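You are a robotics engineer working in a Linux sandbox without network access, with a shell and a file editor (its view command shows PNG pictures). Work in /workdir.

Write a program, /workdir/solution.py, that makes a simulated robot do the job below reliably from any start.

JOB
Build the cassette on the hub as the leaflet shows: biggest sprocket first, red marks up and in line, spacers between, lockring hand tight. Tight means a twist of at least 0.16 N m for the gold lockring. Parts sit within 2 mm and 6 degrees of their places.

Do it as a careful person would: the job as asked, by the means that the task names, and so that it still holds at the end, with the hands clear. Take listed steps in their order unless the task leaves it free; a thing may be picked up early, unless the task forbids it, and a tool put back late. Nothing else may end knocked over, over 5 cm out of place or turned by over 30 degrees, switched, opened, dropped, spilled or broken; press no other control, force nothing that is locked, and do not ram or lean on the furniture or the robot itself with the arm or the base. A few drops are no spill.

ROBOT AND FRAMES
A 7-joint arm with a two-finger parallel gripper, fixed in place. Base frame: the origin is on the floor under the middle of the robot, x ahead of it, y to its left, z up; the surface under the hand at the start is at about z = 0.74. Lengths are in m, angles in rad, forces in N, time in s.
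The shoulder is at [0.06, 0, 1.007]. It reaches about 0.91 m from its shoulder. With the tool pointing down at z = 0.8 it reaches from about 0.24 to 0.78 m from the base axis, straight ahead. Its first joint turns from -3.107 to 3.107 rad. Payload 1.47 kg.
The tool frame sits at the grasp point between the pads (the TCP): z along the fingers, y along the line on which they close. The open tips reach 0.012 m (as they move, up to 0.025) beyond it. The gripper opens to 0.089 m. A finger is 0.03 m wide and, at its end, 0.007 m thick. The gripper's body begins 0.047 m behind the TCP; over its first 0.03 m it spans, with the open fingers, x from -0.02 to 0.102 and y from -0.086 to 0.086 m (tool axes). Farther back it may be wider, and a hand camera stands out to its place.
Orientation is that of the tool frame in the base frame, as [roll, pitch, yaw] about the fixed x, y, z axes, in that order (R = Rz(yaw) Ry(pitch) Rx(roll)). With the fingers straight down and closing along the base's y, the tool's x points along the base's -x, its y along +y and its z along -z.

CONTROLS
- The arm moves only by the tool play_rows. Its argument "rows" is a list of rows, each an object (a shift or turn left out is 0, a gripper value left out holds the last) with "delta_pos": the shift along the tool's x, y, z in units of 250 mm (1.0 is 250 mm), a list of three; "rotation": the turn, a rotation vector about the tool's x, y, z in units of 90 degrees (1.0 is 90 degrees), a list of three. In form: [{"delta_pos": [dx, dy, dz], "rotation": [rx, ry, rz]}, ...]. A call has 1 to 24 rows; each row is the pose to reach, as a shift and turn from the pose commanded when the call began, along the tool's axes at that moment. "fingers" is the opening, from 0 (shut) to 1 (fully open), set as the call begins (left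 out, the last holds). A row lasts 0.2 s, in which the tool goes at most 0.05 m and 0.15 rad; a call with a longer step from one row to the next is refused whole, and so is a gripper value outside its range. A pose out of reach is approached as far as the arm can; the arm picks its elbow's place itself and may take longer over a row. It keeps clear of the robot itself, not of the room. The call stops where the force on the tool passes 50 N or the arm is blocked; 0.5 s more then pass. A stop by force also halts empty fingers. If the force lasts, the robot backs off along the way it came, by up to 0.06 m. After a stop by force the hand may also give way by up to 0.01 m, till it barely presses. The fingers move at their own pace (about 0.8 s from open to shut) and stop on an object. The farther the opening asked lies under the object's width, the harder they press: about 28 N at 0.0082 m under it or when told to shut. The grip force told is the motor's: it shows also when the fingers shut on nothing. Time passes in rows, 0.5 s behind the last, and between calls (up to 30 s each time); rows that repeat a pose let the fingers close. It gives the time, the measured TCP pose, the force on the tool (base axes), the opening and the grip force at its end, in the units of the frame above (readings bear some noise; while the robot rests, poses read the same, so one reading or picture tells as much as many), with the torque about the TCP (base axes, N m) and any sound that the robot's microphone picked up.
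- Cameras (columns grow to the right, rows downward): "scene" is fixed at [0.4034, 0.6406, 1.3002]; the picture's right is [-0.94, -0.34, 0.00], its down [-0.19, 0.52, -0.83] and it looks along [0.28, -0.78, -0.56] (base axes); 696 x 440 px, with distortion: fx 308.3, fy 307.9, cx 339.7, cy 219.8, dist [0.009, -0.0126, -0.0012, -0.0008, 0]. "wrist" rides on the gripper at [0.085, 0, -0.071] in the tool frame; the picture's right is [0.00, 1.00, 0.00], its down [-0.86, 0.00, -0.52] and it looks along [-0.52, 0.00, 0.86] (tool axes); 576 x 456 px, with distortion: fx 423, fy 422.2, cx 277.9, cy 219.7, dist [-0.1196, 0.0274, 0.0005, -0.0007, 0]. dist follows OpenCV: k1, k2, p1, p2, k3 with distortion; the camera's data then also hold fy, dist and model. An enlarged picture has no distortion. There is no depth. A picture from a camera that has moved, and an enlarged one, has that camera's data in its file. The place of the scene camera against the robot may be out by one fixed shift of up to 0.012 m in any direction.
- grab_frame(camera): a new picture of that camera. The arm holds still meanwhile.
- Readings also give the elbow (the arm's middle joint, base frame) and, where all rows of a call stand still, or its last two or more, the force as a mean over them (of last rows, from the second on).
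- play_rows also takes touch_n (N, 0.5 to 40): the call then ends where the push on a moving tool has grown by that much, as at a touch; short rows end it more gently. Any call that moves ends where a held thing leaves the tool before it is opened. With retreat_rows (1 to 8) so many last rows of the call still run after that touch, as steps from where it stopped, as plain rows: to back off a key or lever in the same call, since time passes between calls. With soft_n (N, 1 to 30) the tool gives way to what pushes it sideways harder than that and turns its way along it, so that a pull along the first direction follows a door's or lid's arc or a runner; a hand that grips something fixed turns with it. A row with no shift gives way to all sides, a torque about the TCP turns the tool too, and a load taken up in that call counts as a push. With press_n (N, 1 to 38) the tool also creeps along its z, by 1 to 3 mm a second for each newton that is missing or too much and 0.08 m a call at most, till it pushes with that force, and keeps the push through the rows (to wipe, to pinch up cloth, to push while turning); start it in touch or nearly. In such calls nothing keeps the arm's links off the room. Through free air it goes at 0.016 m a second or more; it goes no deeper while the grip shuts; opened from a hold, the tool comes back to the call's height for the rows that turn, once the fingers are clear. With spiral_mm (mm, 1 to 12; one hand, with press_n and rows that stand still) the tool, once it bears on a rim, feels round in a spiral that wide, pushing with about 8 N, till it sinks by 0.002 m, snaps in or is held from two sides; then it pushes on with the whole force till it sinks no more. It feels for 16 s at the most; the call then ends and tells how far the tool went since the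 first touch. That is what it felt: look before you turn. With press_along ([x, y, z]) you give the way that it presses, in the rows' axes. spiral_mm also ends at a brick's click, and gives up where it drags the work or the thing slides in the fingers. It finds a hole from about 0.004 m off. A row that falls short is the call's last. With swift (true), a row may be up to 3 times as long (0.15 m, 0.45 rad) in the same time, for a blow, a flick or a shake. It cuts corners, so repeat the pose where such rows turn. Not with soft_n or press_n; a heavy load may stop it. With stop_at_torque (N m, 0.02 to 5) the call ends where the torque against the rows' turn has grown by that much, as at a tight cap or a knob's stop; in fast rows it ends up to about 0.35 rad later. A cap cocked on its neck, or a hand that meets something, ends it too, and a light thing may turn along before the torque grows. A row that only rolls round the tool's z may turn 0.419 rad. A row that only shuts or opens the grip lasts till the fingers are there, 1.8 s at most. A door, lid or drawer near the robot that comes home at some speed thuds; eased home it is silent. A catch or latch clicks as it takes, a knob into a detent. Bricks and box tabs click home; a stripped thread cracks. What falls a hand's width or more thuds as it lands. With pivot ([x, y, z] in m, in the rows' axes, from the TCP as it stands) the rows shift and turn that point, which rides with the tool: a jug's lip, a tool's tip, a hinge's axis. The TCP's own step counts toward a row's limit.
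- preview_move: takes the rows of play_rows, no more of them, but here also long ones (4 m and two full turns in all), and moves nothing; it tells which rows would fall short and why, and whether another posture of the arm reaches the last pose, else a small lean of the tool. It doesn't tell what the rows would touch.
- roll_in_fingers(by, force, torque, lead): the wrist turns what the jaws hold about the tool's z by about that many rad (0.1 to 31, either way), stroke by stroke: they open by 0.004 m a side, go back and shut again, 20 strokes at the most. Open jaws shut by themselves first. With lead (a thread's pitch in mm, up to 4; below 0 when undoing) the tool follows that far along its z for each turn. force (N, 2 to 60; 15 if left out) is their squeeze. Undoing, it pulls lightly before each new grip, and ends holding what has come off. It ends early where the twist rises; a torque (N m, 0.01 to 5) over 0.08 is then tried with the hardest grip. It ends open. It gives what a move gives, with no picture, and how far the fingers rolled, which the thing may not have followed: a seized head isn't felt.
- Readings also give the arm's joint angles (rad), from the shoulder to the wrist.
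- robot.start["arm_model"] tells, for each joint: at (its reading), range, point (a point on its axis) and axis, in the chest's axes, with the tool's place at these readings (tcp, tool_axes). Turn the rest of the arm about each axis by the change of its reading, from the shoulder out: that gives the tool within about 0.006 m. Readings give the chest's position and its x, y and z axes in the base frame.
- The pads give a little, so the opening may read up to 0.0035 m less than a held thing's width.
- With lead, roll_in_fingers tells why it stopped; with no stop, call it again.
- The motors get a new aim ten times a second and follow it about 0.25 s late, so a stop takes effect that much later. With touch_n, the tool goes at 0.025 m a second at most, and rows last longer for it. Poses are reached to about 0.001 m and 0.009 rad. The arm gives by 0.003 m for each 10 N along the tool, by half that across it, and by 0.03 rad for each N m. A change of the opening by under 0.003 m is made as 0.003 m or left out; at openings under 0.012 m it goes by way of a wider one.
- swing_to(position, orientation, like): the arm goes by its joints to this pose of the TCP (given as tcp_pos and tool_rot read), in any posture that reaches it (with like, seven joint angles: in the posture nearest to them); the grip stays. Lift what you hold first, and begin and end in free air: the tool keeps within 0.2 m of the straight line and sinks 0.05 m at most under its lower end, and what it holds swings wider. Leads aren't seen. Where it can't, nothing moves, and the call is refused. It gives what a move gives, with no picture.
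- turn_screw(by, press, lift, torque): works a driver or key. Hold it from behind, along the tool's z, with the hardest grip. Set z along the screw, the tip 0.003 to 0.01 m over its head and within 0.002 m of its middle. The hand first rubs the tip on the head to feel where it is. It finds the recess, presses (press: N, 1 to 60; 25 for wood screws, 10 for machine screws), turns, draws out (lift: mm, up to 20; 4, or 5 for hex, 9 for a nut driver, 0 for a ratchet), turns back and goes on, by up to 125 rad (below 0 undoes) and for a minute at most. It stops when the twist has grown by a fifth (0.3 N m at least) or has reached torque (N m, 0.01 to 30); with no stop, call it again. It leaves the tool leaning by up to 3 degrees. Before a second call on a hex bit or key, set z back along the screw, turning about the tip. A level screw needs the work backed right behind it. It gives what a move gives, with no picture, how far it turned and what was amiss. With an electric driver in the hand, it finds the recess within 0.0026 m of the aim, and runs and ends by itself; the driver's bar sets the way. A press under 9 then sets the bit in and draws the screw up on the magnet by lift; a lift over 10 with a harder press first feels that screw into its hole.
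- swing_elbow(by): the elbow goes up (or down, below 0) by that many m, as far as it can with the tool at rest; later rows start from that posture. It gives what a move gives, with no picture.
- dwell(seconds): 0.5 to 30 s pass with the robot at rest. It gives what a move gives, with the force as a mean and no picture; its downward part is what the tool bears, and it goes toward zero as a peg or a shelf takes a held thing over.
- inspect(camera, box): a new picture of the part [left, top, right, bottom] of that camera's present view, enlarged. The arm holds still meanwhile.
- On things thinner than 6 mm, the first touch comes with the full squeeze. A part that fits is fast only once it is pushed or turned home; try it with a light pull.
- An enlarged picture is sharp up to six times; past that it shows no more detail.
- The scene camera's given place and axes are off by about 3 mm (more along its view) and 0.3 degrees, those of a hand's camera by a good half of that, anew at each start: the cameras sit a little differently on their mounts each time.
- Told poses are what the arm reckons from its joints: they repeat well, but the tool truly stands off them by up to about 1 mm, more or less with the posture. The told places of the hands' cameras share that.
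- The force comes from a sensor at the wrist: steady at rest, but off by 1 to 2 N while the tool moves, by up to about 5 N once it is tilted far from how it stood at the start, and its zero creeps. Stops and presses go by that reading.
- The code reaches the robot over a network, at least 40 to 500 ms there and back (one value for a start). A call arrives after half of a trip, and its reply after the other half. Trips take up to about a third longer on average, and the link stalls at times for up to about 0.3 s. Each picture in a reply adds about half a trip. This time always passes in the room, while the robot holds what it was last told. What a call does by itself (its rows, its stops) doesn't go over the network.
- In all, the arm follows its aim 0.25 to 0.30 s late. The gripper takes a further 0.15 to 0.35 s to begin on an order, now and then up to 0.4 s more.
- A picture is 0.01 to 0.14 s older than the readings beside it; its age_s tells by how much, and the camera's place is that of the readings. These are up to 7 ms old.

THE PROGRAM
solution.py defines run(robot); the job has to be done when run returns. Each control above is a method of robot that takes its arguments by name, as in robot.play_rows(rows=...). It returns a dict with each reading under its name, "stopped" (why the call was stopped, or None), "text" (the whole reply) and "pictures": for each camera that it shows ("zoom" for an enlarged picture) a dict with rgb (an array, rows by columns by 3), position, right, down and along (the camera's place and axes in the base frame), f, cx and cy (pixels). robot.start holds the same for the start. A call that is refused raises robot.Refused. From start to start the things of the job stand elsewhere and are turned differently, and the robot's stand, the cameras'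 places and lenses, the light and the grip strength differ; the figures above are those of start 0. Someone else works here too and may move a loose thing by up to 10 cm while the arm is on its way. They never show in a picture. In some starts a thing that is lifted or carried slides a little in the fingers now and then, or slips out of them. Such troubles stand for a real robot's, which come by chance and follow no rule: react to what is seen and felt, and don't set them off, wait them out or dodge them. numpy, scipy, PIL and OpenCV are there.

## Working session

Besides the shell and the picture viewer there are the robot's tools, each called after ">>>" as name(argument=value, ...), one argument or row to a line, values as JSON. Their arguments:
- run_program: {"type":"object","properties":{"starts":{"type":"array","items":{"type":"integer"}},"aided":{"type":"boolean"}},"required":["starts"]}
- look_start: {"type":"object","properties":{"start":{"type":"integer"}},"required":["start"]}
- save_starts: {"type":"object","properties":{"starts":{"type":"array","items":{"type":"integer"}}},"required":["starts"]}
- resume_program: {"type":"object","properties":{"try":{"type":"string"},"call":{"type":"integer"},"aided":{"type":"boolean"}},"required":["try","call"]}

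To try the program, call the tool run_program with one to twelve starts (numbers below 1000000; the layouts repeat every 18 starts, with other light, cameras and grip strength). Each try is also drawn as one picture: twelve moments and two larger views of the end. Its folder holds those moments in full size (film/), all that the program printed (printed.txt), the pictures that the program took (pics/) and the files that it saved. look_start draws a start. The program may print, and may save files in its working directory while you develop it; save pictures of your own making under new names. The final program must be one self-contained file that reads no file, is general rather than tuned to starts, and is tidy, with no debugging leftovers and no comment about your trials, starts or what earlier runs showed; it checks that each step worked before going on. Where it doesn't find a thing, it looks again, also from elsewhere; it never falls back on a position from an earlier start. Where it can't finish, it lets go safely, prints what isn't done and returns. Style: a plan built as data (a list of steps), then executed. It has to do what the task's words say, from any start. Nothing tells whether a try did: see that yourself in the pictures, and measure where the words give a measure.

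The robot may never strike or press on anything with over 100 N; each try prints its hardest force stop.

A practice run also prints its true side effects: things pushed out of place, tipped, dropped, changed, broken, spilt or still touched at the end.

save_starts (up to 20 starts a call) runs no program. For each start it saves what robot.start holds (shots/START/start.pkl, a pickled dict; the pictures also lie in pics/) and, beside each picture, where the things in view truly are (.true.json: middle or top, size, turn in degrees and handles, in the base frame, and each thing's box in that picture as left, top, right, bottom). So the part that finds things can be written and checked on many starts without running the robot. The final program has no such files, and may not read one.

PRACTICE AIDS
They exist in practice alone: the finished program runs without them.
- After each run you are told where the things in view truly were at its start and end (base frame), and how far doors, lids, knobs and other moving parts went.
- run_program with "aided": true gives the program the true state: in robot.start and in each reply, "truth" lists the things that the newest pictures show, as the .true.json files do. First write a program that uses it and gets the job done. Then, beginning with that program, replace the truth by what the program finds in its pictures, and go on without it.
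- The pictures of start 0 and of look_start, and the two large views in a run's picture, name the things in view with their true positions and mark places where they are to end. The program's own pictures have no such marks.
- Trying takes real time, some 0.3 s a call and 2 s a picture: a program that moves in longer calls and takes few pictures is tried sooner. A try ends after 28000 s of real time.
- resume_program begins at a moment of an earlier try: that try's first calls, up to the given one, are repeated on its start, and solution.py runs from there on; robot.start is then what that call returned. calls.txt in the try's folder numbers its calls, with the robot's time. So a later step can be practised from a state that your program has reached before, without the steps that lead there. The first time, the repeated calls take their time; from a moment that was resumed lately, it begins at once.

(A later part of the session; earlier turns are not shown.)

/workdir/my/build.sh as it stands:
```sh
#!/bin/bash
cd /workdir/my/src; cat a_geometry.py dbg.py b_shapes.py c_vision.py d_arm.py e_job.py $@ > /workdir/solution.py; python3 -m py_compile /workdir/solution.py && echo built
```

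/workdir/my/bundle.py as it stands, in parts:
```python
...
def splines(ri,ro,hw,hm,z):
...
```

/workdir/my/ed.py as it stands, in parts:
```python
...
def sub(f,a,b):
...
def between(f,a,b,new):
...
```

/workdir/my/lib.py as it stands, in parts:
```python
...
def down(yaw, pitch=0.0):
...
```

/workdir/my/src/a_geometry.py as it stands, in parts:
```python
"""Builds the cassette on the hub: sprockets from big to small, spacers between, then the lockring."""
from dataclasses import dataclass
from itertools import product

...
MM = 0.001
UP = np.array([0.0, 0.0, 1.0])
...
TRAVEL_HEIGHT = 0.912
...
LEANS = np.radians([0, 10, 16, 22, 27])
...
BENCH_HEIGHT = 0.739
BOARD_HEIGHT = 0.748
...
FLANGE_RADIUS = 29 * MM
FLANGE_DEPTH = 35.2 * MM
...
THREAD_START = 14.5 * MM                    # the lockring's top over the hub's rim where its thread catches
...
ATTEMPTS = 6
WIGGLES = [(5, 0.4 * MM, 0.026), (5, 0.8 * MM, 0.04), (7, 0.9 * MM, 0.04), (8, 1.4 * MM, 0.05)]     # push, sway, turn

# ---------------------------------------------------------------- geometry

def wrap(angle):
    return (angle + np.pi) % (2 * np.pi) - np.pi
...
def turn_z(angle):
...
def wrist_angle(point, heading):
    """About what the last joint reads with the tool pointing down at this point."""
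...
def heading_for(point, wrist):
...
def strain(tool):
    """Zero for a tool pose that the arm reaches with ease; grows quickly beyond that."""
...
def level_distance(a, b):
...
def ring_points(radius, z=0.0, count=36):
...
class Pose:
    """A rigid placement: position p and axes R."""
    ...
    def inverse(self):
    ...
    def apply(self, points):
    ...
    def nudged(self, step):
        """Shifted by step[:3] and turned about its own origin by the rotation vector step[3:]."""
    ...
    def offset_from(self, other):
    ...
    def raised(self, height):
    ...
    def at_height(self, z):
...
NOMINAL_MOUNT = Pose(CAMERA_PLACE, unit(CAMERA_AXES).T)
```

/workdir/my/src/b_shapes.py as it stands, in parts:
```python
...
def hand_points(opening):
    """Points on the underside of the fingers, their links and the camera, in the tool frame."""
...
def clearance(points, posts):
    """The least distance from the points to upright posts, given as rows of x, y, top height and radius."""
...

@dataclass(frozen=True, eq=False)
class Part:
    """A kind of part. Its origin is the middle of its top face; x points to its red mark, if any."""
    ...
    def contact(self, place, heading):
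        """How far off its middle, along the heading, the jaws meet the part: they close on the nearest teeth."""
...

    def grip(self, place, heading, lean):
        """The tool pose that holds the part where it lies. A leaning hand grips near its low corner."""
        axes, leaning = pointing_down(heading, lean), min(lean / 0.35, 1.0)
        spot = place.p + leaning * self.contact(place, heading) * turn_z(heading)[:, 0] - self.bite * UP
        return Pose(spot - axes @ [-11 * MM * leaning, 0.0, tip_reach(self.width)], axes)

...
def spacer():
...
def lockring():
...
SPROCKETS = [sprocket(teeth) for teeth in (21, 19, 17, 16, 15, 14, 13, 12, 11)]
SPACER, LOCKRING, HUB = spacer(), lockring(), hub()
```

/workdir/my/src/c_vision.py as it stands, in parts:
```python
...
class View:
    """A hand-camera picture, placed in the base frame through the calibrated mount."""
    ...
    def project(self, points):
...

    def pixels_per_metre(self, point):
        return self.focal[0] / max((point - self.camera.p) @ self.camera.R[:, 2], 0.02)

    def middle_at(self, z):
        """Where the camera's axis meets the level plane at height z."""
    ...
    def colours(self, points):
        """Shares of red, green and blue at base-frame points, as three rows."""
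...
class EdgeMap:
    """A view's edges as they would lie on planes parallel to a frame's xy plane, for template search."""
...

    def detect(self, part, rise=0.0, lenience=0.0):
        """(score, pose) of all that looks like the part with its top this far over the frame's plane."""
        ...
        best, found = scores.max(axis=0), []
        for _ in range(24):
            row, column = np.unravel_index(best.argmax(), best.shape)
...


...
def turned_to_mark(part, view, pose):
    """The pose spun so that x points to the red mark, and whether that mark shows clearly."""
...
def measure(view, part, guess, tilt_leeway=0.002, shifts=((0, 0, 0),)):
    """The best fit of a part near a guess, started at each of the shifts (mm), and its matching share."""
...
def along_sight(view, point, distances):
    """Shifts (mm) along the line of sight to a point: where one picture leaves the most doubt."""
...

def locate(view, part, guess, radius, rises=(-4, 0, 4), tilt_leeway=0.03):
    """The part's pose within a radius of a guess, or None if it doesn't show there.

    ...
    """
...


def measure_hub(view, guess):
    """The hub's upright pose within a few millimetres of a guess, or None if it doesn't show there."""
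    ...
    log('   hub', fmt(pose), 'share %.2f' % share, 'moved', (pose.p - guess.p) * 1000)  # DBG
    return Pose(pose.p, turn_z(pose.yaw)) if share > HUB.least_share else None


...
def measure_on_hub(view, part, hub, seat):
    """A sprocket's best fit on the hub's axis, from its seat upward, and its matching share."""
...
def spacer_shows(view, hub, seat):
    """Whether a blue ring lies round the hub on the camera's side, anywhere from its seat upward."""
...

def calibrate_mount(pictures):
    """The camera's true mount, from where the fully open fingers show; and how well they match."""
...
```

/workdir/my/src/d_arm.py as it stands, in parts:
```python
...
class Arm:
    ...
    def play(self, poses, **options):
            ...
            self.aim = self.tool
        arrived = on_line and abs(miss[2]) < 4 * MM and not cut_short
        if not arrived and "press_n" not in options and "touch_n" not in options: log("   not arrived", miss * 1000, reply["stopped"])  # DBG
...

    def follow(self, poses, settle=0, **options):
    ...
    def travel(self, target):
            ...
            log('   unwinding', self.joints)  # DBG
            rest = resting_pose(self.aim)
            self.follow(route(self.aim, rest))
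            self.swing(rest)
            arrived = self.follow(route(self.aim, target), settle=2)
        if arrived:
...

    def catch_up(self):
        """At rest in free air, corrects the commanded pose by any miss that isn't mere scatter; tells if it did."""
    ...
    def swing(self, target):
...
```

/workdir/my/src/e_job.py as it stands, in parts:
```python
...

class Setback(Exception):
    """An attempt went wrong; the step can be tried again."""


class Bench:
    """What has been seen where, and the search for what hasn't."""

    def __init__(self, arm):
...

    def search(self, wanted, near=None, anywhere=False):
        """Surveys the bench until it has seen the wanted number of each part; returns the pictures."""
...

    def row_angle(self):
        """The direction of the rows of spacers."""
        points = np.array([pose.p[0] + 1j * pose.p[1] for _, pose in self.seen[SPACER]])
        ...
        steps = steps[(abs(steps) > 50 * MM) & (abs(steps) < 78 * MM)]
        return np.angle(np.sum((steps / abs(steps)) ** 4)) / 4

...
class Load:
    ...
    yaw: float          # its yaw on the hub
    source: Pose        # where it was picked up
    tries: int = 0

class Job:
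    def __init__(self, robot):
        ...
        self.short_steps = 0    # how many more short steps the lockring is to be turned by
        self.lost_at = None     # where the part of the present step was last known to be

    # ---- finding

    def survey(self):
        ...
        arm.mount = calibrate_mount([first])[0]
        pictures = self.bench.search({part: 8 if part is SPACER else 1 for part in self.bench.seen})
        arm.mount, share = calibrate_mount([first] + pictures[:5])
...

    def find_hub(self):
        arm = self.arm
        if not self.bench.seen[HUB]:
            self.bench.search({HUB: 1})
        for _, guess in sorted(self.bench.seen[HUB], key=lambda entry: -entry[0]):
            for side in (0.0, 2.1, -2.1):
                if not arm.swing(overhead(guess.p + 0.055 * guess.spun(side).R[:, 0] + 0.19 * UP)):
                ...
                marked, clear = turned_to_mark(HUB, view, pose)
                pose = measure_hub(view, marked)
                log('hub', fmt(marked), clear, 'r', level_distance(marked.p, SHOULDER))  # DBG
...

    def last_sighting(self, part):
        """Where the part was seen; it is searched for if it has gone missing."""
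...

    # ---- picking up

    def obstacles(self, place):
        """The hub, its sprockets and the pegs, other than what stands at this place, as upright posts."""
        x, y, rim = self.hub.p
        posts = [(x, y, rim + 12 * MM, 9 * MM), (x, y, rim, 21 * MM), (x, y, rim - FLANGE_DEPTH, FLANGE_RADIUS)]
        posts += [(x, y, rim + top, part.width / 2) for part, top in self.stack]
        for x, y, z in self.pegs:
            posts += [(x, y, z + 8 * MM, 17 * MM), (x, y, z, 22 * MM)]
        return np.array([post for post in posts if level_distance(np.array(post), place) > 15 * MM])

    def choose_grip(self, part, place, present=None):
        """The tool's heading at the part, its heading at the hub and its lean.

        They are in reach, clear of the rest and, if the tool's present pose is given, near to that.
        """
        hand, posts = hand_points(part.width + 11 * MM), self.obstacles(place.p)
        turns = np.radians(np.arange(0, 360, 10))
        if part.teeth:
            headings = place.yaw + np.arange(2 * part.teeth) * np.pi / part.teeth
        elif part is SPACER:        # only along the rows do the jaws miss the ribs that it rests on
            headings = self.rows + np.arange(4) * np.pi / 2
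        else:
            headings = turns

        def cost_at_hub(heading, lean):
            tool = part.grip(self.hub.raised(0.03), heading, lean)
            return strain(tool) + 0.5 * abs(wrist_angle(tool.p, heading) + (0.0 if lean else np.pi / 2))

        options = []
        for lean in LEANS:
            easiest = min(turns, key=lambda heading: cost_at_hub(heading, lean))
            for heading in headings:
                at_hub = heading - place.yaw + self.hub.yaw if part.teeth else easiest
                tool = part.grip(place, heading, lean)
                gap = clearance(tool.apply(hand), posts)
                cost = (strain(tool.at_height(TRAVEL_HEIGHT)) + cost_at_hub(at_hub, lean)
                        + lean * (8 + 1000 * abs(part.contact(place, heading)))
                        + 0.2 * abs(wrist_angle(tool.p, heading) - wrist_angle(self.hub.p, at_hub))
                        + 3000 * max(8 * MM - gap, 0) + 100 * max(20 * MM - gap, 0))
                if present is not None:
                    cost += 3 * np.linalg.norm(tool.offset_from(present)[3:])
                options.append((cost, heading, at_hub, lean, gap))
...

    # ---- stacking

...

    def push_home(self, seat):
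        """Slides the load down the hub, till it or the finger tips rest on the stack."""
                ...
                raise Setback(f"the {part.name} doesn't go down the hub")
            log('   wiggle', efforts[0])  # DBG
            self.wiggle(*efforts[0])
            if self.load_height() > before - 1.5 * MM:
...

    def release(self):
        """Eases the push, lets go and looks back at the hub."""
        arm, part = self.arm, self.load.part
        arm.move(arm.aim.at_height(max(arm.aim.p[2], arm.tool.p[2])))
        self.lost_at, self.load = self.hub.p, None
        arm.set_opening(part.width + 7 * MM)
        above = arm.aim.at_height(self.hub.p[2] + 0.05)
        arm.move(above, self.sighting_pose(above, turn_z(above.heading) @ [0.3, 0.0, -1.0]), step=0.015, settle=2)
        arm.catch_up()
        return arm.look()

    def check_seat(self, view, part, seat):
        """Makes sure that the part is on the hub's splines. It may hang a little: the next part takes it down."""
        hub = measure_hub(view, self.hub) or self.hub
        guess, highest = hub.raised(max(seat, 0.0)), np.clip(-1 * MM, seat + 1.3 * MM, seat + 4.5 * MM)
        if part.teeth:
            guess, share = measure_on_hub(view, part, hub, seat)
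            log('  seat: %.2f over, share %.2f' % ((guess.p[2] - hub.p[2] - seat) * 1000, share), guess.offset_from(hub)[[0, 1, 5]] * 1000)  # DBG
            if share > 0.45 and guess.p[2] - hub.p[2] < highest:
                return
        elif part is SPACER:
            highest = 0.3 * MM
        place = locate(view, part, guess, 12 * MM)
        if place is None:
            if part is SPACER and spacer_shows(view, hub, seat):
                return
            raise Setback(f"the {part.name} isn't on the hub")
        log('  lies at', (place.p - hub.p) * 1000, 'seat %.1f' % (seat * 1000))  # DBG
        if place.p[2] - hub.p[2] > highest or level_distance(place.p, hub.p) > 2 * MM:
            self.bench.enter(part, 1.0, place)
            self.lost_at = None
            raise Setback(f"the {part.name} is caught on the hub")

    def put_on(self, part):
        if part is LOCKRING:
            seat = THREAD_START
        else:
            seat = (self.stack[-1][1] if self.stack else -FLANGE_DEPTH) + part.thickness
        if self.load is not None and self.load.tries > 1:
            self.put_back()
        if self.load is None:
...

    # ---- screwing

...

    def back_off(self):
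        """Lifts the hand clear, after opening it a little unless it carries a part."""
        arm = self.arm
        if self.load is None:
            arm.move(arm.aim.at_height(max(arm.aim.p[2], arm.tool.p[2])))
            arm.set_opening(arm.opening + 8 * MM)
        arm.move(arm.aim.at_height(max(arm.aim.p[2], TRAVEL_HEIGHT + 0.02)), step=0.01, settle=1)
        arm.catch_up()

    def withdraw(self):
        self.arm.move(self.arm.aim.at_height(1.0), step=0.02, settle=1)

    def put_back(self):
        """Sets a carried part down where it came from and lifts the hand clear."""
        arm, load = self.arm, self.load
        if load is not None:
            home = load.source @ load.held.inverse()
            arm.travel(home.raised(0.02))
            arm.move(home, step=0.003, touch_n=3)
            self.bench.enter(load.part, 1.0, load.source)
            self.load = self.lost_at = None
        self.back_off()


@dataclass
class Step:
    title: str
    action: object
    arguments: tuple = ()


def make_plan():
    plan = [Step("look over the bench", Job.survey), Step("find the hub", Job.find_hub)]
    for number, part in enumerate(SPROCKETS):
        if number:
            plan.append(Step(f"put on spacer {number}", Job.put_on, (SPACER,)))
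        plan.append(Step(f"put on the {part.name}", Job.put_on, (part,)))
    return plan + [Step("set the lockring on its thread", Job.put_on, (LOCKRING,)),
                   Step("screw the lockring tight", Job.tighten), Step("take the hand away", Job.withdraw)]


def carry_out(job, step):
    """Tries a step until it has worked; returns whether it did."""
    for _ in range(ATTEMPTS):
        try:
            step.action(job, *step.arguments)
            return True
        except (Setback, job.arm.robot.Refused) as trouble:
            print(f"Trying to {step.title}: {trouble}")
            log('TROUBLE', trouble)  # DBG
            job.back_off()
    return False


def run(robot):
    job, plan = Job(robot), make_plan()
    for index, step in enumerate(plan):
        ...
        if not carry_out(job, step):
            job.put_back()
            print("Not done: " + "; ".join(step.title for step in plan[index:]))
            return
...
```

```bash
cd /workdir/my; cp -r src src_v2; python3 - <<'E'
from ed import *
# ---- geometry / shapes
sub('a_geometry.py','from dataclasses import dataclass\nfrom itertools import product','from collections import Counter\nfrom dataclasses import dataclass\nfrom itertools import combinations, product')
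sub('a_geometry.py','\n\n# ---------------------------------------------------------------- geometry','''

class Setback(Exception):
    """An attempt went wrong; the step can be tried again."""


# ---------------------------------------------------------------- geometry''')
sub('b_shapes.py','''        spot = place.p + leaning * self.contact(place, heading) * turn_z(heading)[:, 0] - self.bite * UP
''','''        spot = place.apply(np.array([*(turn_z(heading - place.yaw)[:2, 0] * leaning * self.contact(place, heading)), 0]))
        spot -= (self.bite + self.slant(place, heading)) * UP
''')
sub('b_shapes.py','''    def grip(self, place, heading, lean):''','''    def slant(self, place, heading):
        """How far below its middle one of the jaws meets a tilted part."""
        return self.width / 2 * abs(place.R[:, 2] @ turn_z(heading)[:, 1])

    def grip(self, place, heading, lean):''')
sub('b_shapes.py','SPACER, LOCKRING, HUB = spacer(), lockring(), hub()','''SPACER, LOCKRING, HUB = spacer(), lockring(), hub()
STACKING_ORDER = [part for wheel in SPROCKETS for part in (SPACER, wheel)][1:] + [LOCKRING]''')
# ---- vision
between('c_vision.py','def locate(','def measure_hub','''def locate(view, part, guess, radius, rises=(-4, 0, 4), tilt_leeway=0.03, steepest=0.35, lenience=0.0, others=()):
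    """The part's pose within a radius of a guess, or None if it doesn't show there.

    It is tried at these rises (mm) over the guess, and at ever greater tilts until it fits well.
    What shows at the other places given is passed over.
    """
    def eligible(start):
        return level_distance(start.p, guess.p) < radius and not any(view.in_line(start.p, other) for other in others)

    pose, share = measure(view, part, guess, tilt_leeway) if eligible(guess) else (guess, 0.0)
    for ring, tilt in enumerate(np.arange(0.0, steepest, 0.17)):
        found = []
        for axis in ring_points(tilt, count=min(6 * ring, 18) or 1):
            edges = EdgeMap(view, guess.nudged(np.r_[0.0, 0.0, 0.0, axis]), radius + part.width / 2 + 5 * MM)
            found += [entry for rise in rises for entry in edges.detect(part, rise * MM, 0.42, most=4)
                      if eligible(entry[1])]
        fits = [measure(view, part, start, 0.08 if tilt else tilt_leeway, along_sight(view, start.p, (-1.5, 0, 1.5)))
                for _, start in sorted(found, key=lambda entry: -entry[0])[:4]]
        for fit, fit_share in sorted(fits, key=lambda fit: -fit[1])[:1]:
            if fit_share > share + min(0.35 * tilt, 0.12):      # a ring fits a mirrored tilt about as well as its own
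                pose, share = fit, fit_share
        if share > part.least_share + (0.15 if part.teeth else 0.06):
            break
    pose, marked = turned_to_mark(part, view, pose)
    log('   locate', part.name, fmt(pose), 'share %.2f' % share, marked, 'shift', (pose.p - guess.p) * 1000, 'level', tilt)  # DBG
    return pose if share > part.least_share - lenience and marked else None


''')
sub('c_vision.py','def detect(self, part, rise=0.0, lenience=0.0):','def detect(self, part, rise=0.0, lenience=0.0, most=24):')
sub('c_vision.py','for _ in range(24):','for _ in range(most):')
sub('c_vision.py','''    def pixels_per_metre(''','''    def in_line(self, point, other):
        """Whether two points show at about the same place."""
        return np.linalg.norm(self.project(point) - self.project(other)) < 10 * MM * self.pixels_per_metre(point)

    def pixels_per_metre(''')
sub('c_vision.py','def measure_hub(view, guess):','def measure_hub(view, guess, lenience=0.0):')
sub('c_vision.py','if share > HUB.least_share else None','if share > HUB.least_share - lenience else None')
sub('c_vision.py','''def calibrate_mount(''','''def rim_is_covered(view, hub):
    """Whether something blue lies across the hub's rim."""
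    red, _, blue = view.colours(hub.apply(ring_points(15 * MM, count=72)))
    log('   rim blue %.2f' % np.mean(blue - red > 0.12))  # DBG
    return np.mean(blue - red > 0.12) > 0.08


def calibrate_mount(''')
# ---- arm
sub('d_arm.py','''        arrived = on_line and''','''        if "left the tool" in reply["text"]:
            show(self, 'SLIPPED')  # DBG
            raise Setback("it slipped out of the fingers")
        arrived = on_line and''')
sub('d_arm.py','''    def catch_up(self):''','''    def rise(self):
        """Goes up and in, to where it can swing freely."""
        if self.aim.p[2] < 1.0:
            self.follow(route(self.aim, resting_pose(self.aim)), settle=1)

    def catch_up(self):''')
sub('d_arm.py','''            rest = resting_pose(self.aim)
            self.follow(route(self.aim, rest))
            self.swing(rest)
''','''            self.rise()
            self.swing(resting_pose(self.aim))
''')
# ---- job
between('e_job.py','class Setback','class Bench','')
between('e_job.py','    def search(','    def row_angle','''    def search(self, wanted):
        """Surveys the bench anew until it has seen the wanted number of each part; returns the pictures."""
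        arm, pictures = self.arm, []
        self.seen.update({part: [] for part in wanted})
        arm.rise()
        spots = [(np.radians(angle), 0.43) for angle in range(-75, 106, 30)]
        spots += [(np.radians(angle), 0.68) for angle in range(-70, 91, 20)]
        while spots and any(len(self.seen[part]) < count for part, count in wanted.items()):
            known = [pose.p for entries in self.seen.values() for _, pose in entries]
            focus = np.mean(known, axis=0) if known else arm.aim.p
            spot = min(spots, key=lambda s: level_distance(viewpoint(*s).p, focus))
            spots.remove(spot)
            if not arm.swing(viewpoint(*spot)):
                log('swing refused', spot)  # DBG
                continue
            pictures.append(arm.picture())
            view = View(pictures[-1], arm.mount)
            edges = EdgeMap(view, Pose(view.middle_at(BENCH_HEIGHT)).at_height(0.0), 0.32)
            for part in wanted:
                for score, pose in edges.detect(part, part.waits_at):
                    self.enter(part, score, pose)
            log('survey', np.degrees(spot[0]), spot[1], [len(v) for v in self.seen.values()])  # DBG
        return pictures

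    def look_for(self, part, last_place, hub):
        """Looks straight down for a stray part, lying any way: at the hub, where it was last, and all around."""
        arm, middle = self.arm, Pose(last_place).at_height(BOARD_HEIGHT)
        spots = [middle.p, *middle.apply(ring_points(0.11, count=6)), *middle.apply(ring_points(0.21, count=12))]
        regions = [(spot, 0.07, range(-40, 57, 8)) for spot in spots]
        if level_distance(last_place, hub.p) < 0.08:
            regions.insert(0, (hub.p, 0.03, range(-24, 17, 4)))
        arm.rise()
        arm.set_opening(0.09)
        for spot, radius, rises in regions:
            if arm.swing(overhead(Pose(spot).at_height(hub.p[2] + 0.19).p)):
                log('  looking at', spot * 1000, arm.reply['clock'])  # DBG
                place = locate(arm.look(), part, Pose(spot), radius, rises, steepest=0.9, lenience=0.08,
                               others=[pose.p for _, pose in self.seen[part]])
                if place is not None:
                    return place
        raise Setback(f"the {part.name} wasn't found")

''')
sub('e_job.py','''        return np.angle(np.sum((steps / abs(steps)) ** 4)) / 4''','''        return np.angle(np.sum((steps / abs(steps)) ** 4)) / 4 if len(steps) else None''')
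sub('e_job.py','''"""The direction of the rows of spacers."""''','''"""The direction of the rows of spacers, or None if no two are neighbours."""''')
sub('e_job.py','''    source: Pose        # where it was picked up
''','')
sub('e_job.py','''        self.lost_at = None     # where the part of the present step was last known to be
''','''        self.lost_at = None     # where the part of the present step was last known to be
        self.misses = []        # headings at which it couldn't be picked up
''')
between('e_job.py','        pictures = self.bench.search({part: 8','    def find_hub','''        pictures = self.take_stock([HUB, *STACKING_ORDER])
        arm.mount, share = calibrate_mount([first] + pictures[:5])
        log('mount', arm.mount.offset_from(NOMINAL_MOUNT) * 1000, share)  # DBG

    def take_stock(self, parts):
        """Notes where these parts wait; returns the pictures taken."""
        bench = self.bench
        pictures = bench.search(Counter(parts))
        for part, entries in self.bench.seen.items(): log(part.name, [(round(s, 2), (p.p[:2] * 1000).round(), round(np.degrees(p.yaw))) for s, p in entries])  # DBG
        self.pegs += [pose.p for part in (*SPROCKETS, SPACER) for _, pose in bench.seen[part]]
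        self.rows = bench.row_angle() or self.rows
        return pictures

''')
sub('e_job.py','''        if not self.bench.seen[HUB]:
            self.bench.search({HUB: 1})
''','''        if not self.bench.seen[HUB]:
            self.bench.search({HUB: 1})
        arm.rise()
''')
sub('e_job.py','pose = measure_hub(view, marked)','pose = measure_hub(view, marked, lenience=0.15)')
between('e_job.py','    def last_sighting','    # ---- picking up','''    def whereabouts(self, part):
        """Where the part was seen; it is looked for if it has gone missing."""
        sightings = self.bench.seen[part]
        if self.lost_at is not None or not sightings:
            return self.bench.look_for(part, self.hub.p if self.lost_at is None else self.lost_at, self.hub)
        if part is SPACER:
            return min((pose for _, pose in sightings), key=lambda pose: level_distance(pose.p, self.hub.p))
        return max(sightings, key=lambda entry: entry[0])[1]

''')
between('e_job.py','    def obstacles','    # ---- stacking','''    def obstacles(self, place):
        """The hub, the pegs and the parts on them, other than what stands at this place, as upright posts."""
        x, y, rim = self.hub.p
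        posts = [(x, y, rim + 12 * MM, 9 * MM), (x, y, rim, 21 * MM), (x, y, rim - FLANGE_DEPTH, FLANGE_RADIUS)]
        posts += [(x, y, rim + top, part.width / 2) for part, top in self.stack]
        posts += [(*pose.p, part.width / 2) for part in (*SPROCKETS, LOCKRING) for _, pose in self.bench.seen[part]]
        for x, y, z in self.pegs:
            posts += [(x, y, z + 8 * MM, 17 * MM), (x, y, z, 22 * MM)]
        return np.array([post for post in posts if level_distance(np.array(post), place) > 12 * MM])

    def choose_grip(self, part, place, present=None):
        """The tool pose that takes the part, and the part's yaw on the hub.

        The hand is in reach at both places, clear of the rest and, if its present pose is given, near to that.
        """
        hand, posts = hand_points(part.width + 11 * MM), self.obstacles(place.p)
        headings = turns = np.radians(np.arange(0, 360, 10))
        if part.teeth:
            headings = place.yaw + np.arange(2 * part.teeth) * np.pi / part.teeth
        elif part is SPACER and any(np.linalg.norm(place.p - peg) < 8 * MM for peg in self.pegs):
            headings = self.rows + np.arange(4) * np.pi / 2     # only so do the jaws miss the ribs that it rests on

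        def cost_at_hub(tool):
            wrist = wrist_angle(tool.p, tool.heading) + (0.0 if tool.lean > 0.1 else np.pi / 2)
            return strain(tool) + 0.5 * abs(wrist) + 30 * max(-tool.lean - 0.1, tool.lean - 0.5, 0)

        options = []
        for lean in LEANS:
            easiest = min(turns, key=lambda heading: cost_at_hub(part.grip(self.hub.raised(0.03), heading, lean)))
            for heading in headings:
                tool = part.grip(place, heading, lean)
                yaw = self.hub.yaw if part.teeth else place.yaw + easiest - heading
                at_hub = Pose(self.hub.p + 0.03 * UP, turn_z(yaw)) @ place.inverse() @ tool
                gap = clearance(tool.apply(hand), posts)
                cost = (strain(tool.at_height(TRAVEL_HEIGHT)) + cost_at_hub(at_hub)
                        + lean * (8 + 1000 * abs(part.contact(place, heading))) + 2000 * part.slant(place, heading)
                        + 0.2 * abs(wrist_angle(tool.p, heading) - wrist_angle(at_hub.p, at_hub.heading))
                        + 3000 * max(8 * MM - gap, 0) + 100 * max(20 * MM - gap, 0)
                        + sum(10 * np.cos(heading - miss) ** 8 for miss in self.misses))
                if present is not None:
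                    cost += 3 * np.linalg.norm(tool.offset_from(present)[3:])
                options.append((cost, tool, yaw, at_hub, gap))
        best = min(options, key=lambda option: option[0])
        log('  grip: cost %.1f wrists %.0f %.0f lean %.0f gap %.1f hublean %.0f slant %.1f' % (best[0], np.degrees(wrist_angle(place.p, best[1].heading)), np.degrees(wrist_angle(self.hub.p, best[3].heading)), np.degrees(best[1].lean), best[4] * 1000, np.degrees(best[3].lean), 1000 * part.slant(place, best[1].heading)))  # DBG
        return best[1:3]

    def approach(self, part):
        """Brings the open hand over the part and measures where it lies."""
        arm, stray = self.arm, self.lost_at is not None
        guess = self.whereabouts(part)
        self.bench.forget(part, guess)
        self.lost_at = guess.p
        arm.set_opening(part.width + 11 * MM)
        arm.travel(self.choose_grip(part, guess)[0].raised(max(SPROCKETS[0].waits_at - guess.p[2], 0.0) + 0.028))
        show(arm, 'above')  # DBG
        view = arm.look()
        place = locate(view, part, guess, 25 * MM, tilt_leeway=0.05 if stray else 0.01)
        if place is None and stray:
            place = locate(view, part, Pose(guess.p), 25 * MM, range(-12, 13, 4), steepest=0.9)
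        if place is None:
            if not stray:
                self.take_stock(STACKING_ORDER[len(self.stack):])
                self.lost_at = None if self.bench.seen[part] else guess.p
            raise Setback(f"the {part.name} isn't where it was")
        return place

    def pick_up(self, part):
        """Takes the part by its rim and lifts it."""
        arm = self.arm
        place = self.approach(part)
        grip, yaw = self.choose_grip(part, place, arm.aim)
        self.misses.append(grip.heading)
        over = grip.at_height(arm.aim.p[2])
        arm.move(over, grip.at_height(max(grip.p[2] + 0.012, over.p[2] - 0.016)), step=0.015, settle=2)
        empty = arm.force[2]
        arm.move(grip, step=0.003, touch_n=3)
        show(arm, 'down %.1f' % ((arm.tool.p[2] - grip.p[2]) * 1000))  # DBG
        if arm.tool.p[2] - grip.p[2] > part.bite:
            raise Setback(f"the fingers met something above the {part.name}")
        arm.set_opening(part.width - 12 * MM)
        show(arm, 'grip')  # DBG
        self.load = Load(part, arm.tool.inverse() @ place, yaw)
        self.check_load()
        arm.move(grip.raised(0.012), step=0.004, settle=3)
        log('  weight %.2f of %.2f' % (empty - arm.force[2], part.weight))  # DBG
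        if empty - arm.force[2] > part.weight + 1.0:
            arm.move(grip, step=0.003)
            self.load = None
            raise Setback(f"something else comes up with the {part.name}")
        self.misses = []

    def holds_load(self):
        return self.load is not None and abs(self.arm.opening - self.load.part.width) < 3 * MM

    def check_load(self):
        if not self.holds_load():
            show(self.arm, 'LOST')  # DBG
            raise Setback(f"the {self.load.part.name} isn't in the hand")

''')
sub('e_job.py','''            log('   wiggle', efforts[0])  # DBG
''','''            if len(efforts) == len(WIGGLES) - 1 and before > 0.0:
                self.check_for_slide()
            log('   wiggle', efforts[0])  # DBG
''')
sub('e_job.py','''    def push_home(''','''    def check_for_slide(self):
        load, known = self.load, self.load.held
        self.see_load(self.arm.look())
        if np.linalg.norm(load.held.p - known.p) > 1.8 * MM:
            raise Setback(f"the {load.part.name} has slid in the fingers")
        load.held = known

    def push_home(''')
between('e_job.py','    def release(self)','    # ---- screwing','''    def release(self):
        """Eases the push and lets go."""
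        arm, part = self.arm, self.load.part
        arm.move(arm.aim.at_height(max(arm.aim.p[2], arm.tool.p[2])))
        self.lost_at, self.load = (arm.tool @ self.load.held).p, None
        arm.set_opening(part.width + 7 * MM)

    def is_seated(self, part, seat):
        """Looks whether the part is on the hub's splines. It may hang a little: the next part takes it down."""
        arm = self.arm
        above = arm.aim.at_height(self.hub.p[2] + 0.05)
        arm.move(above, self.sighting_pose(above, turn_z(above.heading) @ [0.3, 0.0, -1.0]), step=0.015, settle=2)
        arm.catch_up()
        view = arm.look()
        hub = measure_hub(view, self.hub) or self.hub
        guess, highest = hub.raised(max(seat, 0.0)), np.clip(-1 * MM, seat + 1.3 * MM, seat + 4.5 * MM)
        if part.teeth:
            guess, share = measure_on_hub(view, part, hub, seat)
            log('  seat: %.2f over, share %.2f' % ((guess.p[2] - hub.p[2] - seat) * 1000, share), guess.offset_from(hub)[[0, 1, 5]] * 1000)  # DBG
            if share > 0.45 and guess.p[2] - hub.p[2] < highest:
                return True
        elif part is SPACER:
            highest = 0.3 * MM
            if rim_is_covered(view, hub):
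                return False
        place = locate(view, part, guess, 12 * MM)
        if place is None:
            return part is SPACER and spacer_shows(view, hub, seat)
        log('  lies at', (place.p - hub.p) * 1000, 'seat %.1f' % (seat * 1000))  # DBG
        return place.p[2] - hub.p[2] < highest and level_distance(place.p, hub.p) < 2 * MM

    def put_on(self, part):
        if part is LOCKRING:
            seat = THREAD_START
        else:
            seat = (self.stack[-1][1] if self.stack else -FLANGE_DEPTH) + part.thickness
        if self.load is not None and self.load.tries > 2:
            self.put_down()
        fell_on_hub = self.load is None and self.lost_at is not None and level_distance(self.arm.aim.p, self.hub.p) < 0.025
        if not (fell_on_hub and self.is_seated(part, seat)):
            if self.load is None:
                self.pick_up(part)
            self.load.tries += 1
            self.line_up()
            self.push_home(seat)
            self.release()
            if not self.is_seated(part, seat):
                raise Setback(f"the {part.name} isn't seated on the hub")
        self.stack.append((part, seat))
        self.lost_at = None

''')
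between('e_job.py','    def back_off(self)','@dataclass\nclass Step','''    def back_off(self):
        """Lifts the hand clear, after opening it a little unless it carries a part."""
        arm = self.arm
        if self.load is not None and not self.holds_load():
            self.lost_at, self.load = (arm.tool @ self.load.held).p, None
        elif self.load is None:
            arm.move(arm.aim.at_height(max(arm.aim.p[2], arm.tool.p[2])))
            arm.set_opening(arm.opening + 8 * MM)
        arm.move(arm.aim.at_height(max(arm.aim.p[2], TRAVEL_HEIGHT + 0.02)), step=0.01, settle=1)
        arm.catch_up()

    def withdraw(self):
        self.arm.rise()

    def put_down(self):
        """Lays a carried part flat on the board, where the pegs leave the most room, and lifts the hand clear."""
        arm, part = self.arm, self.load.part
        pegs = [peg for peg in self.pegs if peg[2] == SPROCKETS[0].waits_at]
        spot = max(((a + b) / 2 for a, b in combinations(pegs, 2)),
                   key=lambda spot: min(level_distance(spot, peg) for peg in pegs) - 0.02 * level_distance(spot, self.hub.p))
        place = Pose(spot).at_height(BOARD_HEIGHT + part.thickness + part.bite)
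        hand, posts = hand_points(part.width + 7 * MM), self.obstacles(spot)
        grip = max((part.grip(place, heading_for(spot, wrist), 0.0) for wrist in np.arange(-2.0, 2.0, 0.2)),
                   key=lambda tool: clearance(tool.apply(hand), posts))
        arm.travel(grip.raised(0.05))
        arm.move(grip.raised(-3 * MM), step=0.004, touch_n=3)
        self.release()
        self.back_off()


''')
sub('e_job.py','''            job.put_back()
''','''            if job.load is not None:
                job.put_down()
''')
sub('e_job.py','''    for number, part in enumerate(SPROCKETS):
        if number:
            plan.append(Step(f"put on spacer {number}", Job.put_on, (SPACER,)))
        plan.append(Step(f"put on the {part.name}", Job.put_on, (part,)))
    return plan + [Step("set the lockring on its thread", Job.put_on, (LOCKRING,)),
                   Step("screw the lockring tight", Job.tighten), Step("take the hand away", Job.withdraw)]''','''    for index, part in enumerate(STACKING_ORDER):
        name = f"spacer {index // 2 + 1}" if part is SPACER else f"the {part.name}"
        plan.append(Step(f"put on {name}", Job.put_on, (part,)))
    return plan + [Step("screw the lockring tight", Job.tighten), Step("take the hand away", Job.withdraw)]''')
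between('e_job.py','def carry_out','def run(','''def carry_out(job, step):
    """Tries a step until it has worked; returns whether it did."""
    for attempt in range(ATTEMPTS):
        try:
            if attempt:
                job.back_off()
            step.action(job, *step.arguments)
            return True
        except (Setback, job.arm.robot.Refused) as trouble:
            print(f"Trying to {step.title}: {trouble}")
            log('TROUBLE', trouble)  # DBG
    return False


''')
sub('e_job.py','''            if job.load is not None:
                job.put_down()
''','''            carry_out(job, Step("let go", Job.give_up))
''')
sub('e_job.py','''    def put_down(self):''','''    def give_up(self):
        self.back_off()
        if self.load is not None:
            self.put_down()
        self.withdraw()

    def put_down(self):''')
E
./build.sh; grep -n "LOST\|down t\|'  (above" sm.sh t_held.py | head
```

```text
built
t_held.py:12:        k=re.match(r'  (above|down|grip t|sight|over|hover|insert|LOST)',l)
```

>>> run_program(
  starts=[2,5,11,6,8,9],
)

```text
start 2: the program ran to its end; ended at 758 s after 423 calls; force stops 0; side effects: none; picture: runs/028_start2/film.png
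truly, at the start (base frame, m): twenty-one tooth sprocket middle [0.26, 0.403, 0.777], turned -62.0 degrees; blue spacer middle [0.441, 0.131, 0.771], turned -43.0 degrees; nineteen tooth sprocket middle [0.336, 0.318, 0.777], turned -60.0 degrees; blue spacer middle [0.487, 0.087, 0.771], turned -43.0 degrees; seventeen tooth sprocket middle [0.406, 0.244, 0.777], turned -24.0 degrees; blue spacer middle [0.534, 0.044, 0.771], turned -43.0 degrees; sixteen tooth sprocket middle [0.338, 0.482, 0.777], turned -74.0 degrees; blue spacer middle [0.484, 0.178, 0.771], turned -43.0 degrees; fifteen tooth sprocket middle [0.401, 0.404, 0.777], turned -39.0 degrees; blue spacer middle [0.531, 0.134, 0.771], turned -43.0 degrees; fourteen tooth sprocket middle [0.468, 0.326, 0.777], turned -30.0 degrees; blue spacer middle [0.578, 0.091, 0.771], turned -43.0 degrees; thirteen tooth sprocket middle [0.411, 0.542, 0.777], turned -68.0 degrees; blue spacer middle [0.528, 0.225, 0.771], turned -43.0 degrees; twelve tooth sprocket middle [0.473, 0.468, 0.777], turned -77.0 degrees; blue spacer middle [0.575, 0.181, 0.771], turned -43.0 degrees
truly, at the end (base frame, m): twenty-one tooth sprocket middle [0.631, 0.292, 0.825], turned -43.0 degrees; nineteen tooth sprocket middle [0.631, 0.292, 0.829], turned -45.0 degrees; seventeen tooth sprocket middle [0.631, 0.292, 0.833], turned -44.0 degrees; blue spacer middle [0.631, 0.292, 0.856], turned 32.0 degrees; sixteen tooth sprocket middle [0.631, 0.291, 0.837], turned -45.0 degrees; fifteen tooth sprocket middle [0.631, 0.291, 0.842], turned -44.0 degrees; fourteen tooth sprocket middle [0.631, 0.291, 0.846], turned -45.0 degrees; thirteen tooth sprocket middle [0.631, 0.292, 0.85], turned -45.0 degrees; twelve tooth sprocket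 middle [0.63, 0.292, 0.854], turned -45.0 degrees; eleven tooth sprocket middle [0.631, 0.292, 0.858], turned -45.0 degrees; gold lockring middle [0.631, 0.291, 0.862], turned -69.0 degrees; spacer board middle [0.531, 0.135, 0.757], turned -43.0 degrees; sprocket board middle [0.402, 0.396, 0.76], turned -46.0 degrees; white parts box lid flap middle [0.664, 0.089, 0.741], turned to 0.0 degrees (shut 90.0, open 0.0); white parts box lid middle [0.724, 0.029, 0.741], turned to -0.0 degrees (shut 90.0, open 0.0); white parts box right lid wing middle [0.795, 0.104, 0.741], turned to 0.0 degrees (shut 90.0, open 0.0)
truly, parts that move: white parts box lid flap turns from 90 (shut) to 0 (open) degrees: 0 at the start, 0 to 0 on the way, 0 at the end; white parts box lid turns from 90 (shut) to 0 (open) degrees: -0 at the start, -0 to -0 on the way, -0 at the end; white parts box right lid wing turns from 90 (shut) to 0 (open) degrees: 0 at the start, 0 to 0 on the way, 0 at the end
The cassette is built and its lockring is tight.

start 5: the program ran to its end; ended at 820 s after 415 calls; force stops 0; side effects: none; picture: runs/028_start5/film.png
truly, at the start (base frame, m): twenty-one tooth sprocket middle [0.339, 0.104, 0.777], turned -107.0 degrees; blue spacer middle [0.305, -0.201, 0.771], turned -94.0 degrees; nineteen tooth sprocket middle [0.335, -0.01, 0.777], turned -104.0 degrees; blue spacer middle [0.301, -0.265, 0.771], turned -94.0 degrees; seventeen tooth sprocket middle [0.333, -0.112, 0.777], turned -68.0 degrees; blue spacer middle [0.297, -0.329, 0.771], turned -94.0 degrees; sixteen tooth sprocket middle [0.451, 0.106, 0.777], turned -119.0 degrees; blue spacer middle [0.369, -0.205, 0.771], turned -94.0 degrees; fifteen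 tooth sprocket middle [0.441, 0.006, 0.777], turned -83.0 degrees; blue spacer middle [0.365, -0.269, 0.771], turned -94.0 degrees; fourteen tooth sprocket middle [0.435, -0.096, 0.777], turned -74.0 degrees; blue spacer middle [0.361, -0.333, 0.771], turned -94.0 degrees; thirteen tooth sprocket middle [0.545, 0.098, 0.777], turned -112.0 degrees; blue spacer middle [0.433, -0.209, 0.771], turned -94.0 degrees; twelve tooth sprocket middle [0.537, 0.002, 0.777], turned -121.0 degrees; blue spacer middle [0.429, -0.273, 0.771], turned -94.0 degrees
truly, at the end (base frame, m): twenty-one tooth sprocket middle [0.552, -0.24, 0.825], turned -90.0 degrees; nineteen tooth sprocket middle [0.552, -0.24, 0.829], turned -89.0 degrees; seventeen tooth sprocket middle [0.552, -0.24, 0.833], turned -90.0 degrees; blue spacer middle [0.552, -0.241, 0.856], turned -119.0 degrees; sixteen tooth sprocket middle [0.552, -0.24, 0.837], turned -90.0 degrees; fifteen tooth sprocket middle [0.552, -0.24, 0.842], turned -90.0 degrees; fourteen tooth sprocket middle [0.552, -0.24, 0.846], turned -91.0 degrees; thirteen tooth sprocket middle [0.552, -0.24, 0.85], turned -91.0 degrees; twelve tooth sprocket middle [0.552, -0.24, 0.854], turned -90.0 degrees; eleven tooth sprocket middle [0.552, -0.24, 0.858], turned -90.0 degrees; gold lockring middle [0.552, -0.241, 0.862], turned -70.0 degrees; leaflet middle [0.725, -0.1, 0.873], turned -83.0 degrees; spacer board middle [0.365, -0.269, 0.757], turned -94.0 degrees; white parts box lid flap middle [0.432, -0.407, 0.741], turned to 0.0 degrees (shut 90.0, open 0.0); white parts box right lid wing middle [0.536, -0.489, 0.741], turned to 0.0 degrees (shut 90.0, open 0.0); chain carton middle [0.632, -0.493, 0.75], turned -87.0 degrees
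truly, parts that move: white parts box lid flap turns from 90 (shut) to 0 (open) degrees: 0 at the start, 0 to 0 on the way, 0 at the end; white parts box right lid wing turns from 90 (shut) to 0 (open) degrees: 0 at the start, 0 to 0 on the way, 0 at the end
The cassette is built and its lockring is tight.

start 11: the program ran to its end; ended at 690 s after 380 calls; force stops 0; side effects: none; picture: runs/028_start11/film.png
truly, at the start (base frame, m): twenty-one tooth sprocket middle [0.364, 0.379, 0.777], turned -64.0 degrees; blue spacer middle [0.574, 0.151, 0.771], turned -43.0 degrees; nineteen tooth sprocket middle [0.438, 0.293, 0.777], turned -62.0 degrees; blue spacer middle [0.621, 0.108, 0.771], turned -43.0 degrees; seventeen tooth sprocket middle [0.505, 0.216, 0.777], turned -26.0 degrees; blue spacer middle [0.668, 0.064, 0.771], turned -43.0 degrees; sixteen tooth sprocket middle [0.445, 0.457, 0.777], turned -76.0 degrees; blue spacer middle [0.618, 0.198, 0.771], turned -43.0 degrees; fifteen tooth sprocket middle [0.505, 0.376, 0.777], turned -40.0 degrees; blue spacer middle [0.665, 0.155, 0.771], turned -43.0 degrees; fourteen tooth sprocket middle [0.57, 0.297, 0.777], turned -32.0 degrees; blue spacer middle [0.711, 0.111, 0.771], turned -43.0 degrees; thirteen tooth sprocket middle [0.52, 0.514, 0.777], turned -69.0 degrees; blue spacer middle [0.661, 0.245, 0.771], turned -43.0 degrees; twelve tooth sprocket middle [0.579, 0.438, 0.777], turned -79.0 degrees; blue spacer middle [0.708, 0.202, 0.771], turned -43.0 degrees
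truly, at the end (base frame, m): twenty-one tooth sprocket middle [0.772, 0.291, 0.825], turned -45.0 degrees; nineteen tooth sprocket middle [0.772, 0.292, 0.829], turned -45.0 degrees; seventeen tooth sprocket middle [0.772, 0.292, 0.833], turned -45.0 degrees; blue spacer middle [0.772, 0.291, 0.856], turned -70.0 degrees; sixteen tooth sprocket middle [0.772, 0.291, 0.837], turned -45.0 degrees; fifteen tooth sprocket middle [0.772, 0.291, 0.842], turned -45.0 degrees; fourteen tooth sprocket middle [0.772, 0.292, 0.846], turned -45.0 degrees; thirteen tooth sprocket middle [0.772, 0.292, 0.85], turned -45.0 degrees; twelve tooth sprocket middle [0.772, 0.291, 0.854], turned -45.0 degrees; eleven tooth sprocket middle [0.772, 0.291, 0.858], turned -45.0 degrees; gold lockring middle [0.762, 0.152, 0.756], turned -9.0 degrees; sprocket board middle [0.506, 0.369, 0.76], turned -47.0 degrees; spacer board middle [0.664, 0.155, 0.757], turned -43.0 degrees; leaflet middle [0.8, 0.537, 0.873], turned -40.0 degrees; orange filler cap middle [0.457, 0.585, 0.746], turned -45.0 degrees
Trying to put on the lockring: the lockring isn't where it was
Trying to put on the lockring: the lockring isn't where it was
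Trying to put on the lockring: the lockring isn't where it was
Trying to put on the lockring: the lockring isn't where it was
Trying to put on the lockring: the lockring isn't where it was
Trying to put on the lockring: the lockring isn't where it was
Not done: put on the lockring; screw the lockring tight; take the hand away

start 6: the program ran to its end; ended at 852 s after 422 calls; force stops 0; side effects: none; picture: runs/028_start6/film.png
truly, at the start (base frame, m): twenty-one tooth sprocket middle [0.281, 0.3, 0.777], turned -62.0 degrees; blue spacer middle [0.501, 0.056, 0.771], turned -38.0 degrees; nineteen tooth sprocket middle [0.357, 0.215, 0.777], turned -60.0 degrees; blue spacer middle [0.552, 0.016, 0.771], turned -38.0 degrees; seventeen tooth sprocket middle [0.427, 0.141, 0.777], turned -24.0 degrees; blue spacer middle [0.602, -0.024, 0.771], turned -38.0 degrees; sixteen tooth sprocket middle [0.36, 0.379, 0.777], turned -74.0 degrees; blue spacer middle [0.541, 0.106, 0.771], turned -38.0 degrees; fifteen tooth sprocket middle [0.422, 0.301, 0.777], turned -39.0 degrees; blue spacer middle [0.591, 0.066, 0.771], turned -38.0 degrees; fourteen tooth sprocket middle [0.489, 0.223, 0.777], turned -30.0 degrees; blue spacer middle [0.641, 0.026, 0.771], turned -38.0 degrees; thirteen tooth sprocket middle [0.433, 0.439, 0.777], turned -68.0 degrees; blue spacer middle [0.581, 0.156, 0.771], turned -38.0 degrees; twelve tooth sprocket middle [0.494, 0.365, 0.777], turned -77.0 degrees; blue spacer middle [0.631, 0.116, 0.771], turned -38.0 degrees
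truly, at the end (base frame, m): twenty-one tooth sprocket middle [0.702, 0.221, 0.825], turned -46.0 degrees; blue spacer middle [0.702, 0.221, 0.852], turned 20.0 degrees; nineteen tooth sprocket middle [0.702, 0.221, 0.829], turned -45.0 degrees; seventeen tooth sprocket middle [0.702, 0.221, 0.833], turned -46.0 degrees; blue spacer middle [0.702, 0.221, 0.856], turned 20.0 degrees; sixteen tooth sprocket middle [0.701, 0.221, 0.837], turned -45.0 degrees; fifteen tooth sprocket middle [0.701, 0.221, 0.842], turned -45.0 degrees; fourteen tooth sprocket middle [0.701, 0.221, 0.846], turned -45.0 degrees; thirteen tooth sprocket middle [0.701, 0.221, 0.85], turned -44.0 degrees; twelve tooth sprocket middle [0.701, 0.22, 0.854], turned -45.0 degrees; eleven tooth sprocket middle [0.702, 0.221, 0.858], turned -45.0 degrees; gold lockring middle [0.702, 0.22, 0.862], turned -70.0 degrees; spacer board middle [0.591, 0.066, 0.757], turned -38.0 degrees; sprocket board middle [0.423, 0.293, 0.76], turned -46.0 degrees; white parts box lid flap middle [0.735, 0.018, 0.741], turned to 0.0 degrees (shut 90.0, open 0.0); leaflet middle [0.776, 0.453, 0.873], turned -63.0 degrees
truly, parts that move: white parts box lid flap turns from 90 (shut) to 0 (open) degrees: 0 at the start, 0 to 0 on the way, 0 at the end
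The cassette is built and its lockring is tight.

start 8: the program ran to its end; ended at 878 s after 446 calls; force stops 0; side effects: none; picture: runs/028_start8/film.png
truly, at the start (base frame, m): twenty-one tooth sprocket middle [0.308, 0.054, 0.777], turned -105.0 degrees; blue spacer middle [0.321, -0.272, 0.771], turned -88.0 degrees; nineteen tooth sprocket middle [0.308, -0.06, 0.777], turned -102.0 degrees; blue spacer middle [0.323, -0.336, 0.771], turned -88.0 degrees; seventeen tooth sprocket middle [0.309, -0.162, 0.777], turned -66.0 degrees; blue spacer middle [0.325, -0.4, 0.771], turned -88.0 degrees; sixteen tooth sprocket middle [0.42, 0.059, 0.777], turned -117.0 degrees; blue spacer middle [0.385, -0.27, 0.771], turned -88.0 degrees; fifteen tooth sprocket middle [0.413, -0.041, 0.777], turned -81.0 degrees; blue spacer middle [0.387, -0.334, 0.771], turned -88.0 degrees; fourteen tooth sprocket middle [0.41, -0.143, 0.777], turned -72.0 degrees; blue spacer middle [0.389, -0.397, 0.771], turned -88.0 degrees; thirteen tooth sprocket middle [0.514, 0.054, 0.777], turned -110.0 degrees; blue spacer middle [0.449, -0.267, 0.771], turned -88.0 degrees; twelve tooth sprocket middle [0.509, -0.042, 0.777], turned -119.0 degrees; blue spacer middle [0.451, -0.331, 0.771], turned -88.0 degrees
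truly, at the end (base frame, m): twenty-one tooth sprocket middle [0.552, -0.29, 0.825], turned -90.0 degrees; nineteen tooth sprocket middle [0.552, -0.29, 0.829], turned -90.0 degrees; seventeen tooth sprocket middle [0.552, -0.29, 0.833], turned -90.0 degrees; blue spacer middle [0.552, -0.291, 0.856], turned -25.0 degrees; sixteen tooth sprocket middle [0.552, -0.29, 0.837], turned -90.0 degrees; fifteen tooth sprocket middle [0.552, -0.29, 0.842], turned -90.0 degrees; fourteen tooth sprocket middle [0.552, -0.29, 0.846], turned -90.0 degrees; thirteen tooth sprocket middle [0.552, -0.29, 0.85], turned -90.0 degrees; twelve tooth sprocket middle [0.552, -0.29, 0.854], turned -90.0 degrees; eleven tooth sprocket middle [0.552, -0.29, 0.858], turned -90.0 degrees; gold lockring middle [0.552, -0.291, 0.862], turned -69.0 degrees; spacer board middle [0.387, -0.333, 0.757], turned -88.0 degrees; leaflet middle [0.79, -0.201, 0.873], turned -107.0 degrees; white parts box lid flap middle [0.432, -0.457, 0.741], turned to 0.0 degrees (shut 90.0, open 0.0); sprocket board middle [0.409, -0.047, 0.76], turned -88.0 degrees; white parts box right lid wing middle [0.536, -0.539, 0.741], turned to 0.0 degrees (shut 90.0, open 0.0)
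truly, parts that move: white parts box lid flap turns from 90 (shut) to 0 (open) degrees: 0 at the start, 0 to 0 on the way, 0 at the end; white parts box right lid wing turns from 90 (shut) to 0 (open) degrees: 0 at the start, 0 to 0 on the way, 0 at the end
Trying to put on the lockring: the lockring isn't in the hand
Trying to put on the lockring: the lockring isn't in the hand
The cassette is built and its lockring is tight.

start 9: the program ran to its end; ended at 911 s after 431 calls; force stops 0; side effects: none; picture: runs/028_start9/film.png
truly, at the start (base frame, m): twenty-one tooth sprocket middle [0.202, 0.349, 0.777], turned -62.0 degrees; blue spacer middle [0.406, 0.102, 0.771], turned -44.0 degrees; nineteen tooth sprocket middle [0.279, 0.265, 0.777], turned -59.0 degrees; blue spacer middle [0.452, 0.057, 0.771], turned -44.0 degrees; seventeen tooth sprocket middle [0.35, 0.192, 0.777], turned -23.0 degrees; blue spacer middle [0.498, 0.013, 0.771], turned -44.0 degrees; sixteen tooth sprocket middle [0.279, 0.429, 0.777], turned -74.0 degrees; blue spacer middle [0.45, 0.148, 0.771], turned -44.0 degrees; fifteen tooth sprocket middle [0.343, 0.352, 0.777], turned -38.0 degrees; blue spacer middle [0.496, 0.103, 0.771], turned -44.0 degrees; fourteen tooth sprocket middle [0.411, 0.275, 0.777], turned -29.0 degrees; blue spacer middle [0.542, 0.059, 0.771], turned -44.0 degrees; thirteen tooth sprocket middle [0.351, 0.49, 0.777], turned -67.0 degrees; blue spacer middle [0.494, 0.194, 0.771], turned -44.0 degrees; twelve tooth sprocket middle [0.414, 0.417, 0.777], turned -76.0 degrees; blue spacer middle [0.541, 0.15, 0.771], turned -44.0 degrees
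truly, at the end (base frame, m): twenty-one tooth sprocket middle [0.595, 0.256, 0.825], turned -45.0 degrees; nineteen tooth sprocket middle [0.595, 0.256, 0.829], turned -45.0 degrees; seventeen tooth sprocket middle [0.595, 0.256, 0.833], turned -45.0 degrees; blue spacer middle [0.595, 0.256, 0.856], turned -59.0 degrees; sixteen tooth sprocket middle [0.596, 0.256, 0.837], turned -45.0 degrees; fifteen tooth sprocket middle [0.595, 0.256, 0.842], turned -46.0 degrees; fourteen tooth sprocket middle [0.596, 0.256, 0.846], turned -45.0 degrees; thirteen tooth sprocket middle [0.595, 0.256, 0.85], turned -45.0 degrees; twelve tooth sprocket middle [0.595, 0.257, 0.854], turned -45.0 degrees; eleven tooth sprocket middle [0.596, 0.256, 0.858], turned -45.0 degrees; gold lockring middle [0.596, 0.256, 0.862], turned -68.0 degrees; spacer board middle [0.496, 0.104, 0.757], turned -44.0 degrees; white parts box lid flap middle [0.629, 0.053, 0.741], turned to 0.0 degrees (shut 90.0, open 0.0); leaflet middle [0.667, 0.499, 0.873], turned -43.0 degrees; sprocket board middle [0.344, 0.344, 0.76], turned -45.0 degrees; white parts box right lid wing middle [0.76, 0.069, 0.741], turned to 0.0 degrees (shut 90.0, open 0.0)
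truly, parts that move: white parts box lid flap turns from 90 (shut) to 0 (open) degrees: 0 at the start, 0 to 0 on the way, 0 at the end; white parts box right lid wing turns from 90 (shut) to 0 (open) degrees: 0 at the start, 0 to 0 on the way, 0 at the end
The cassette is built and its lockring is tight.
```

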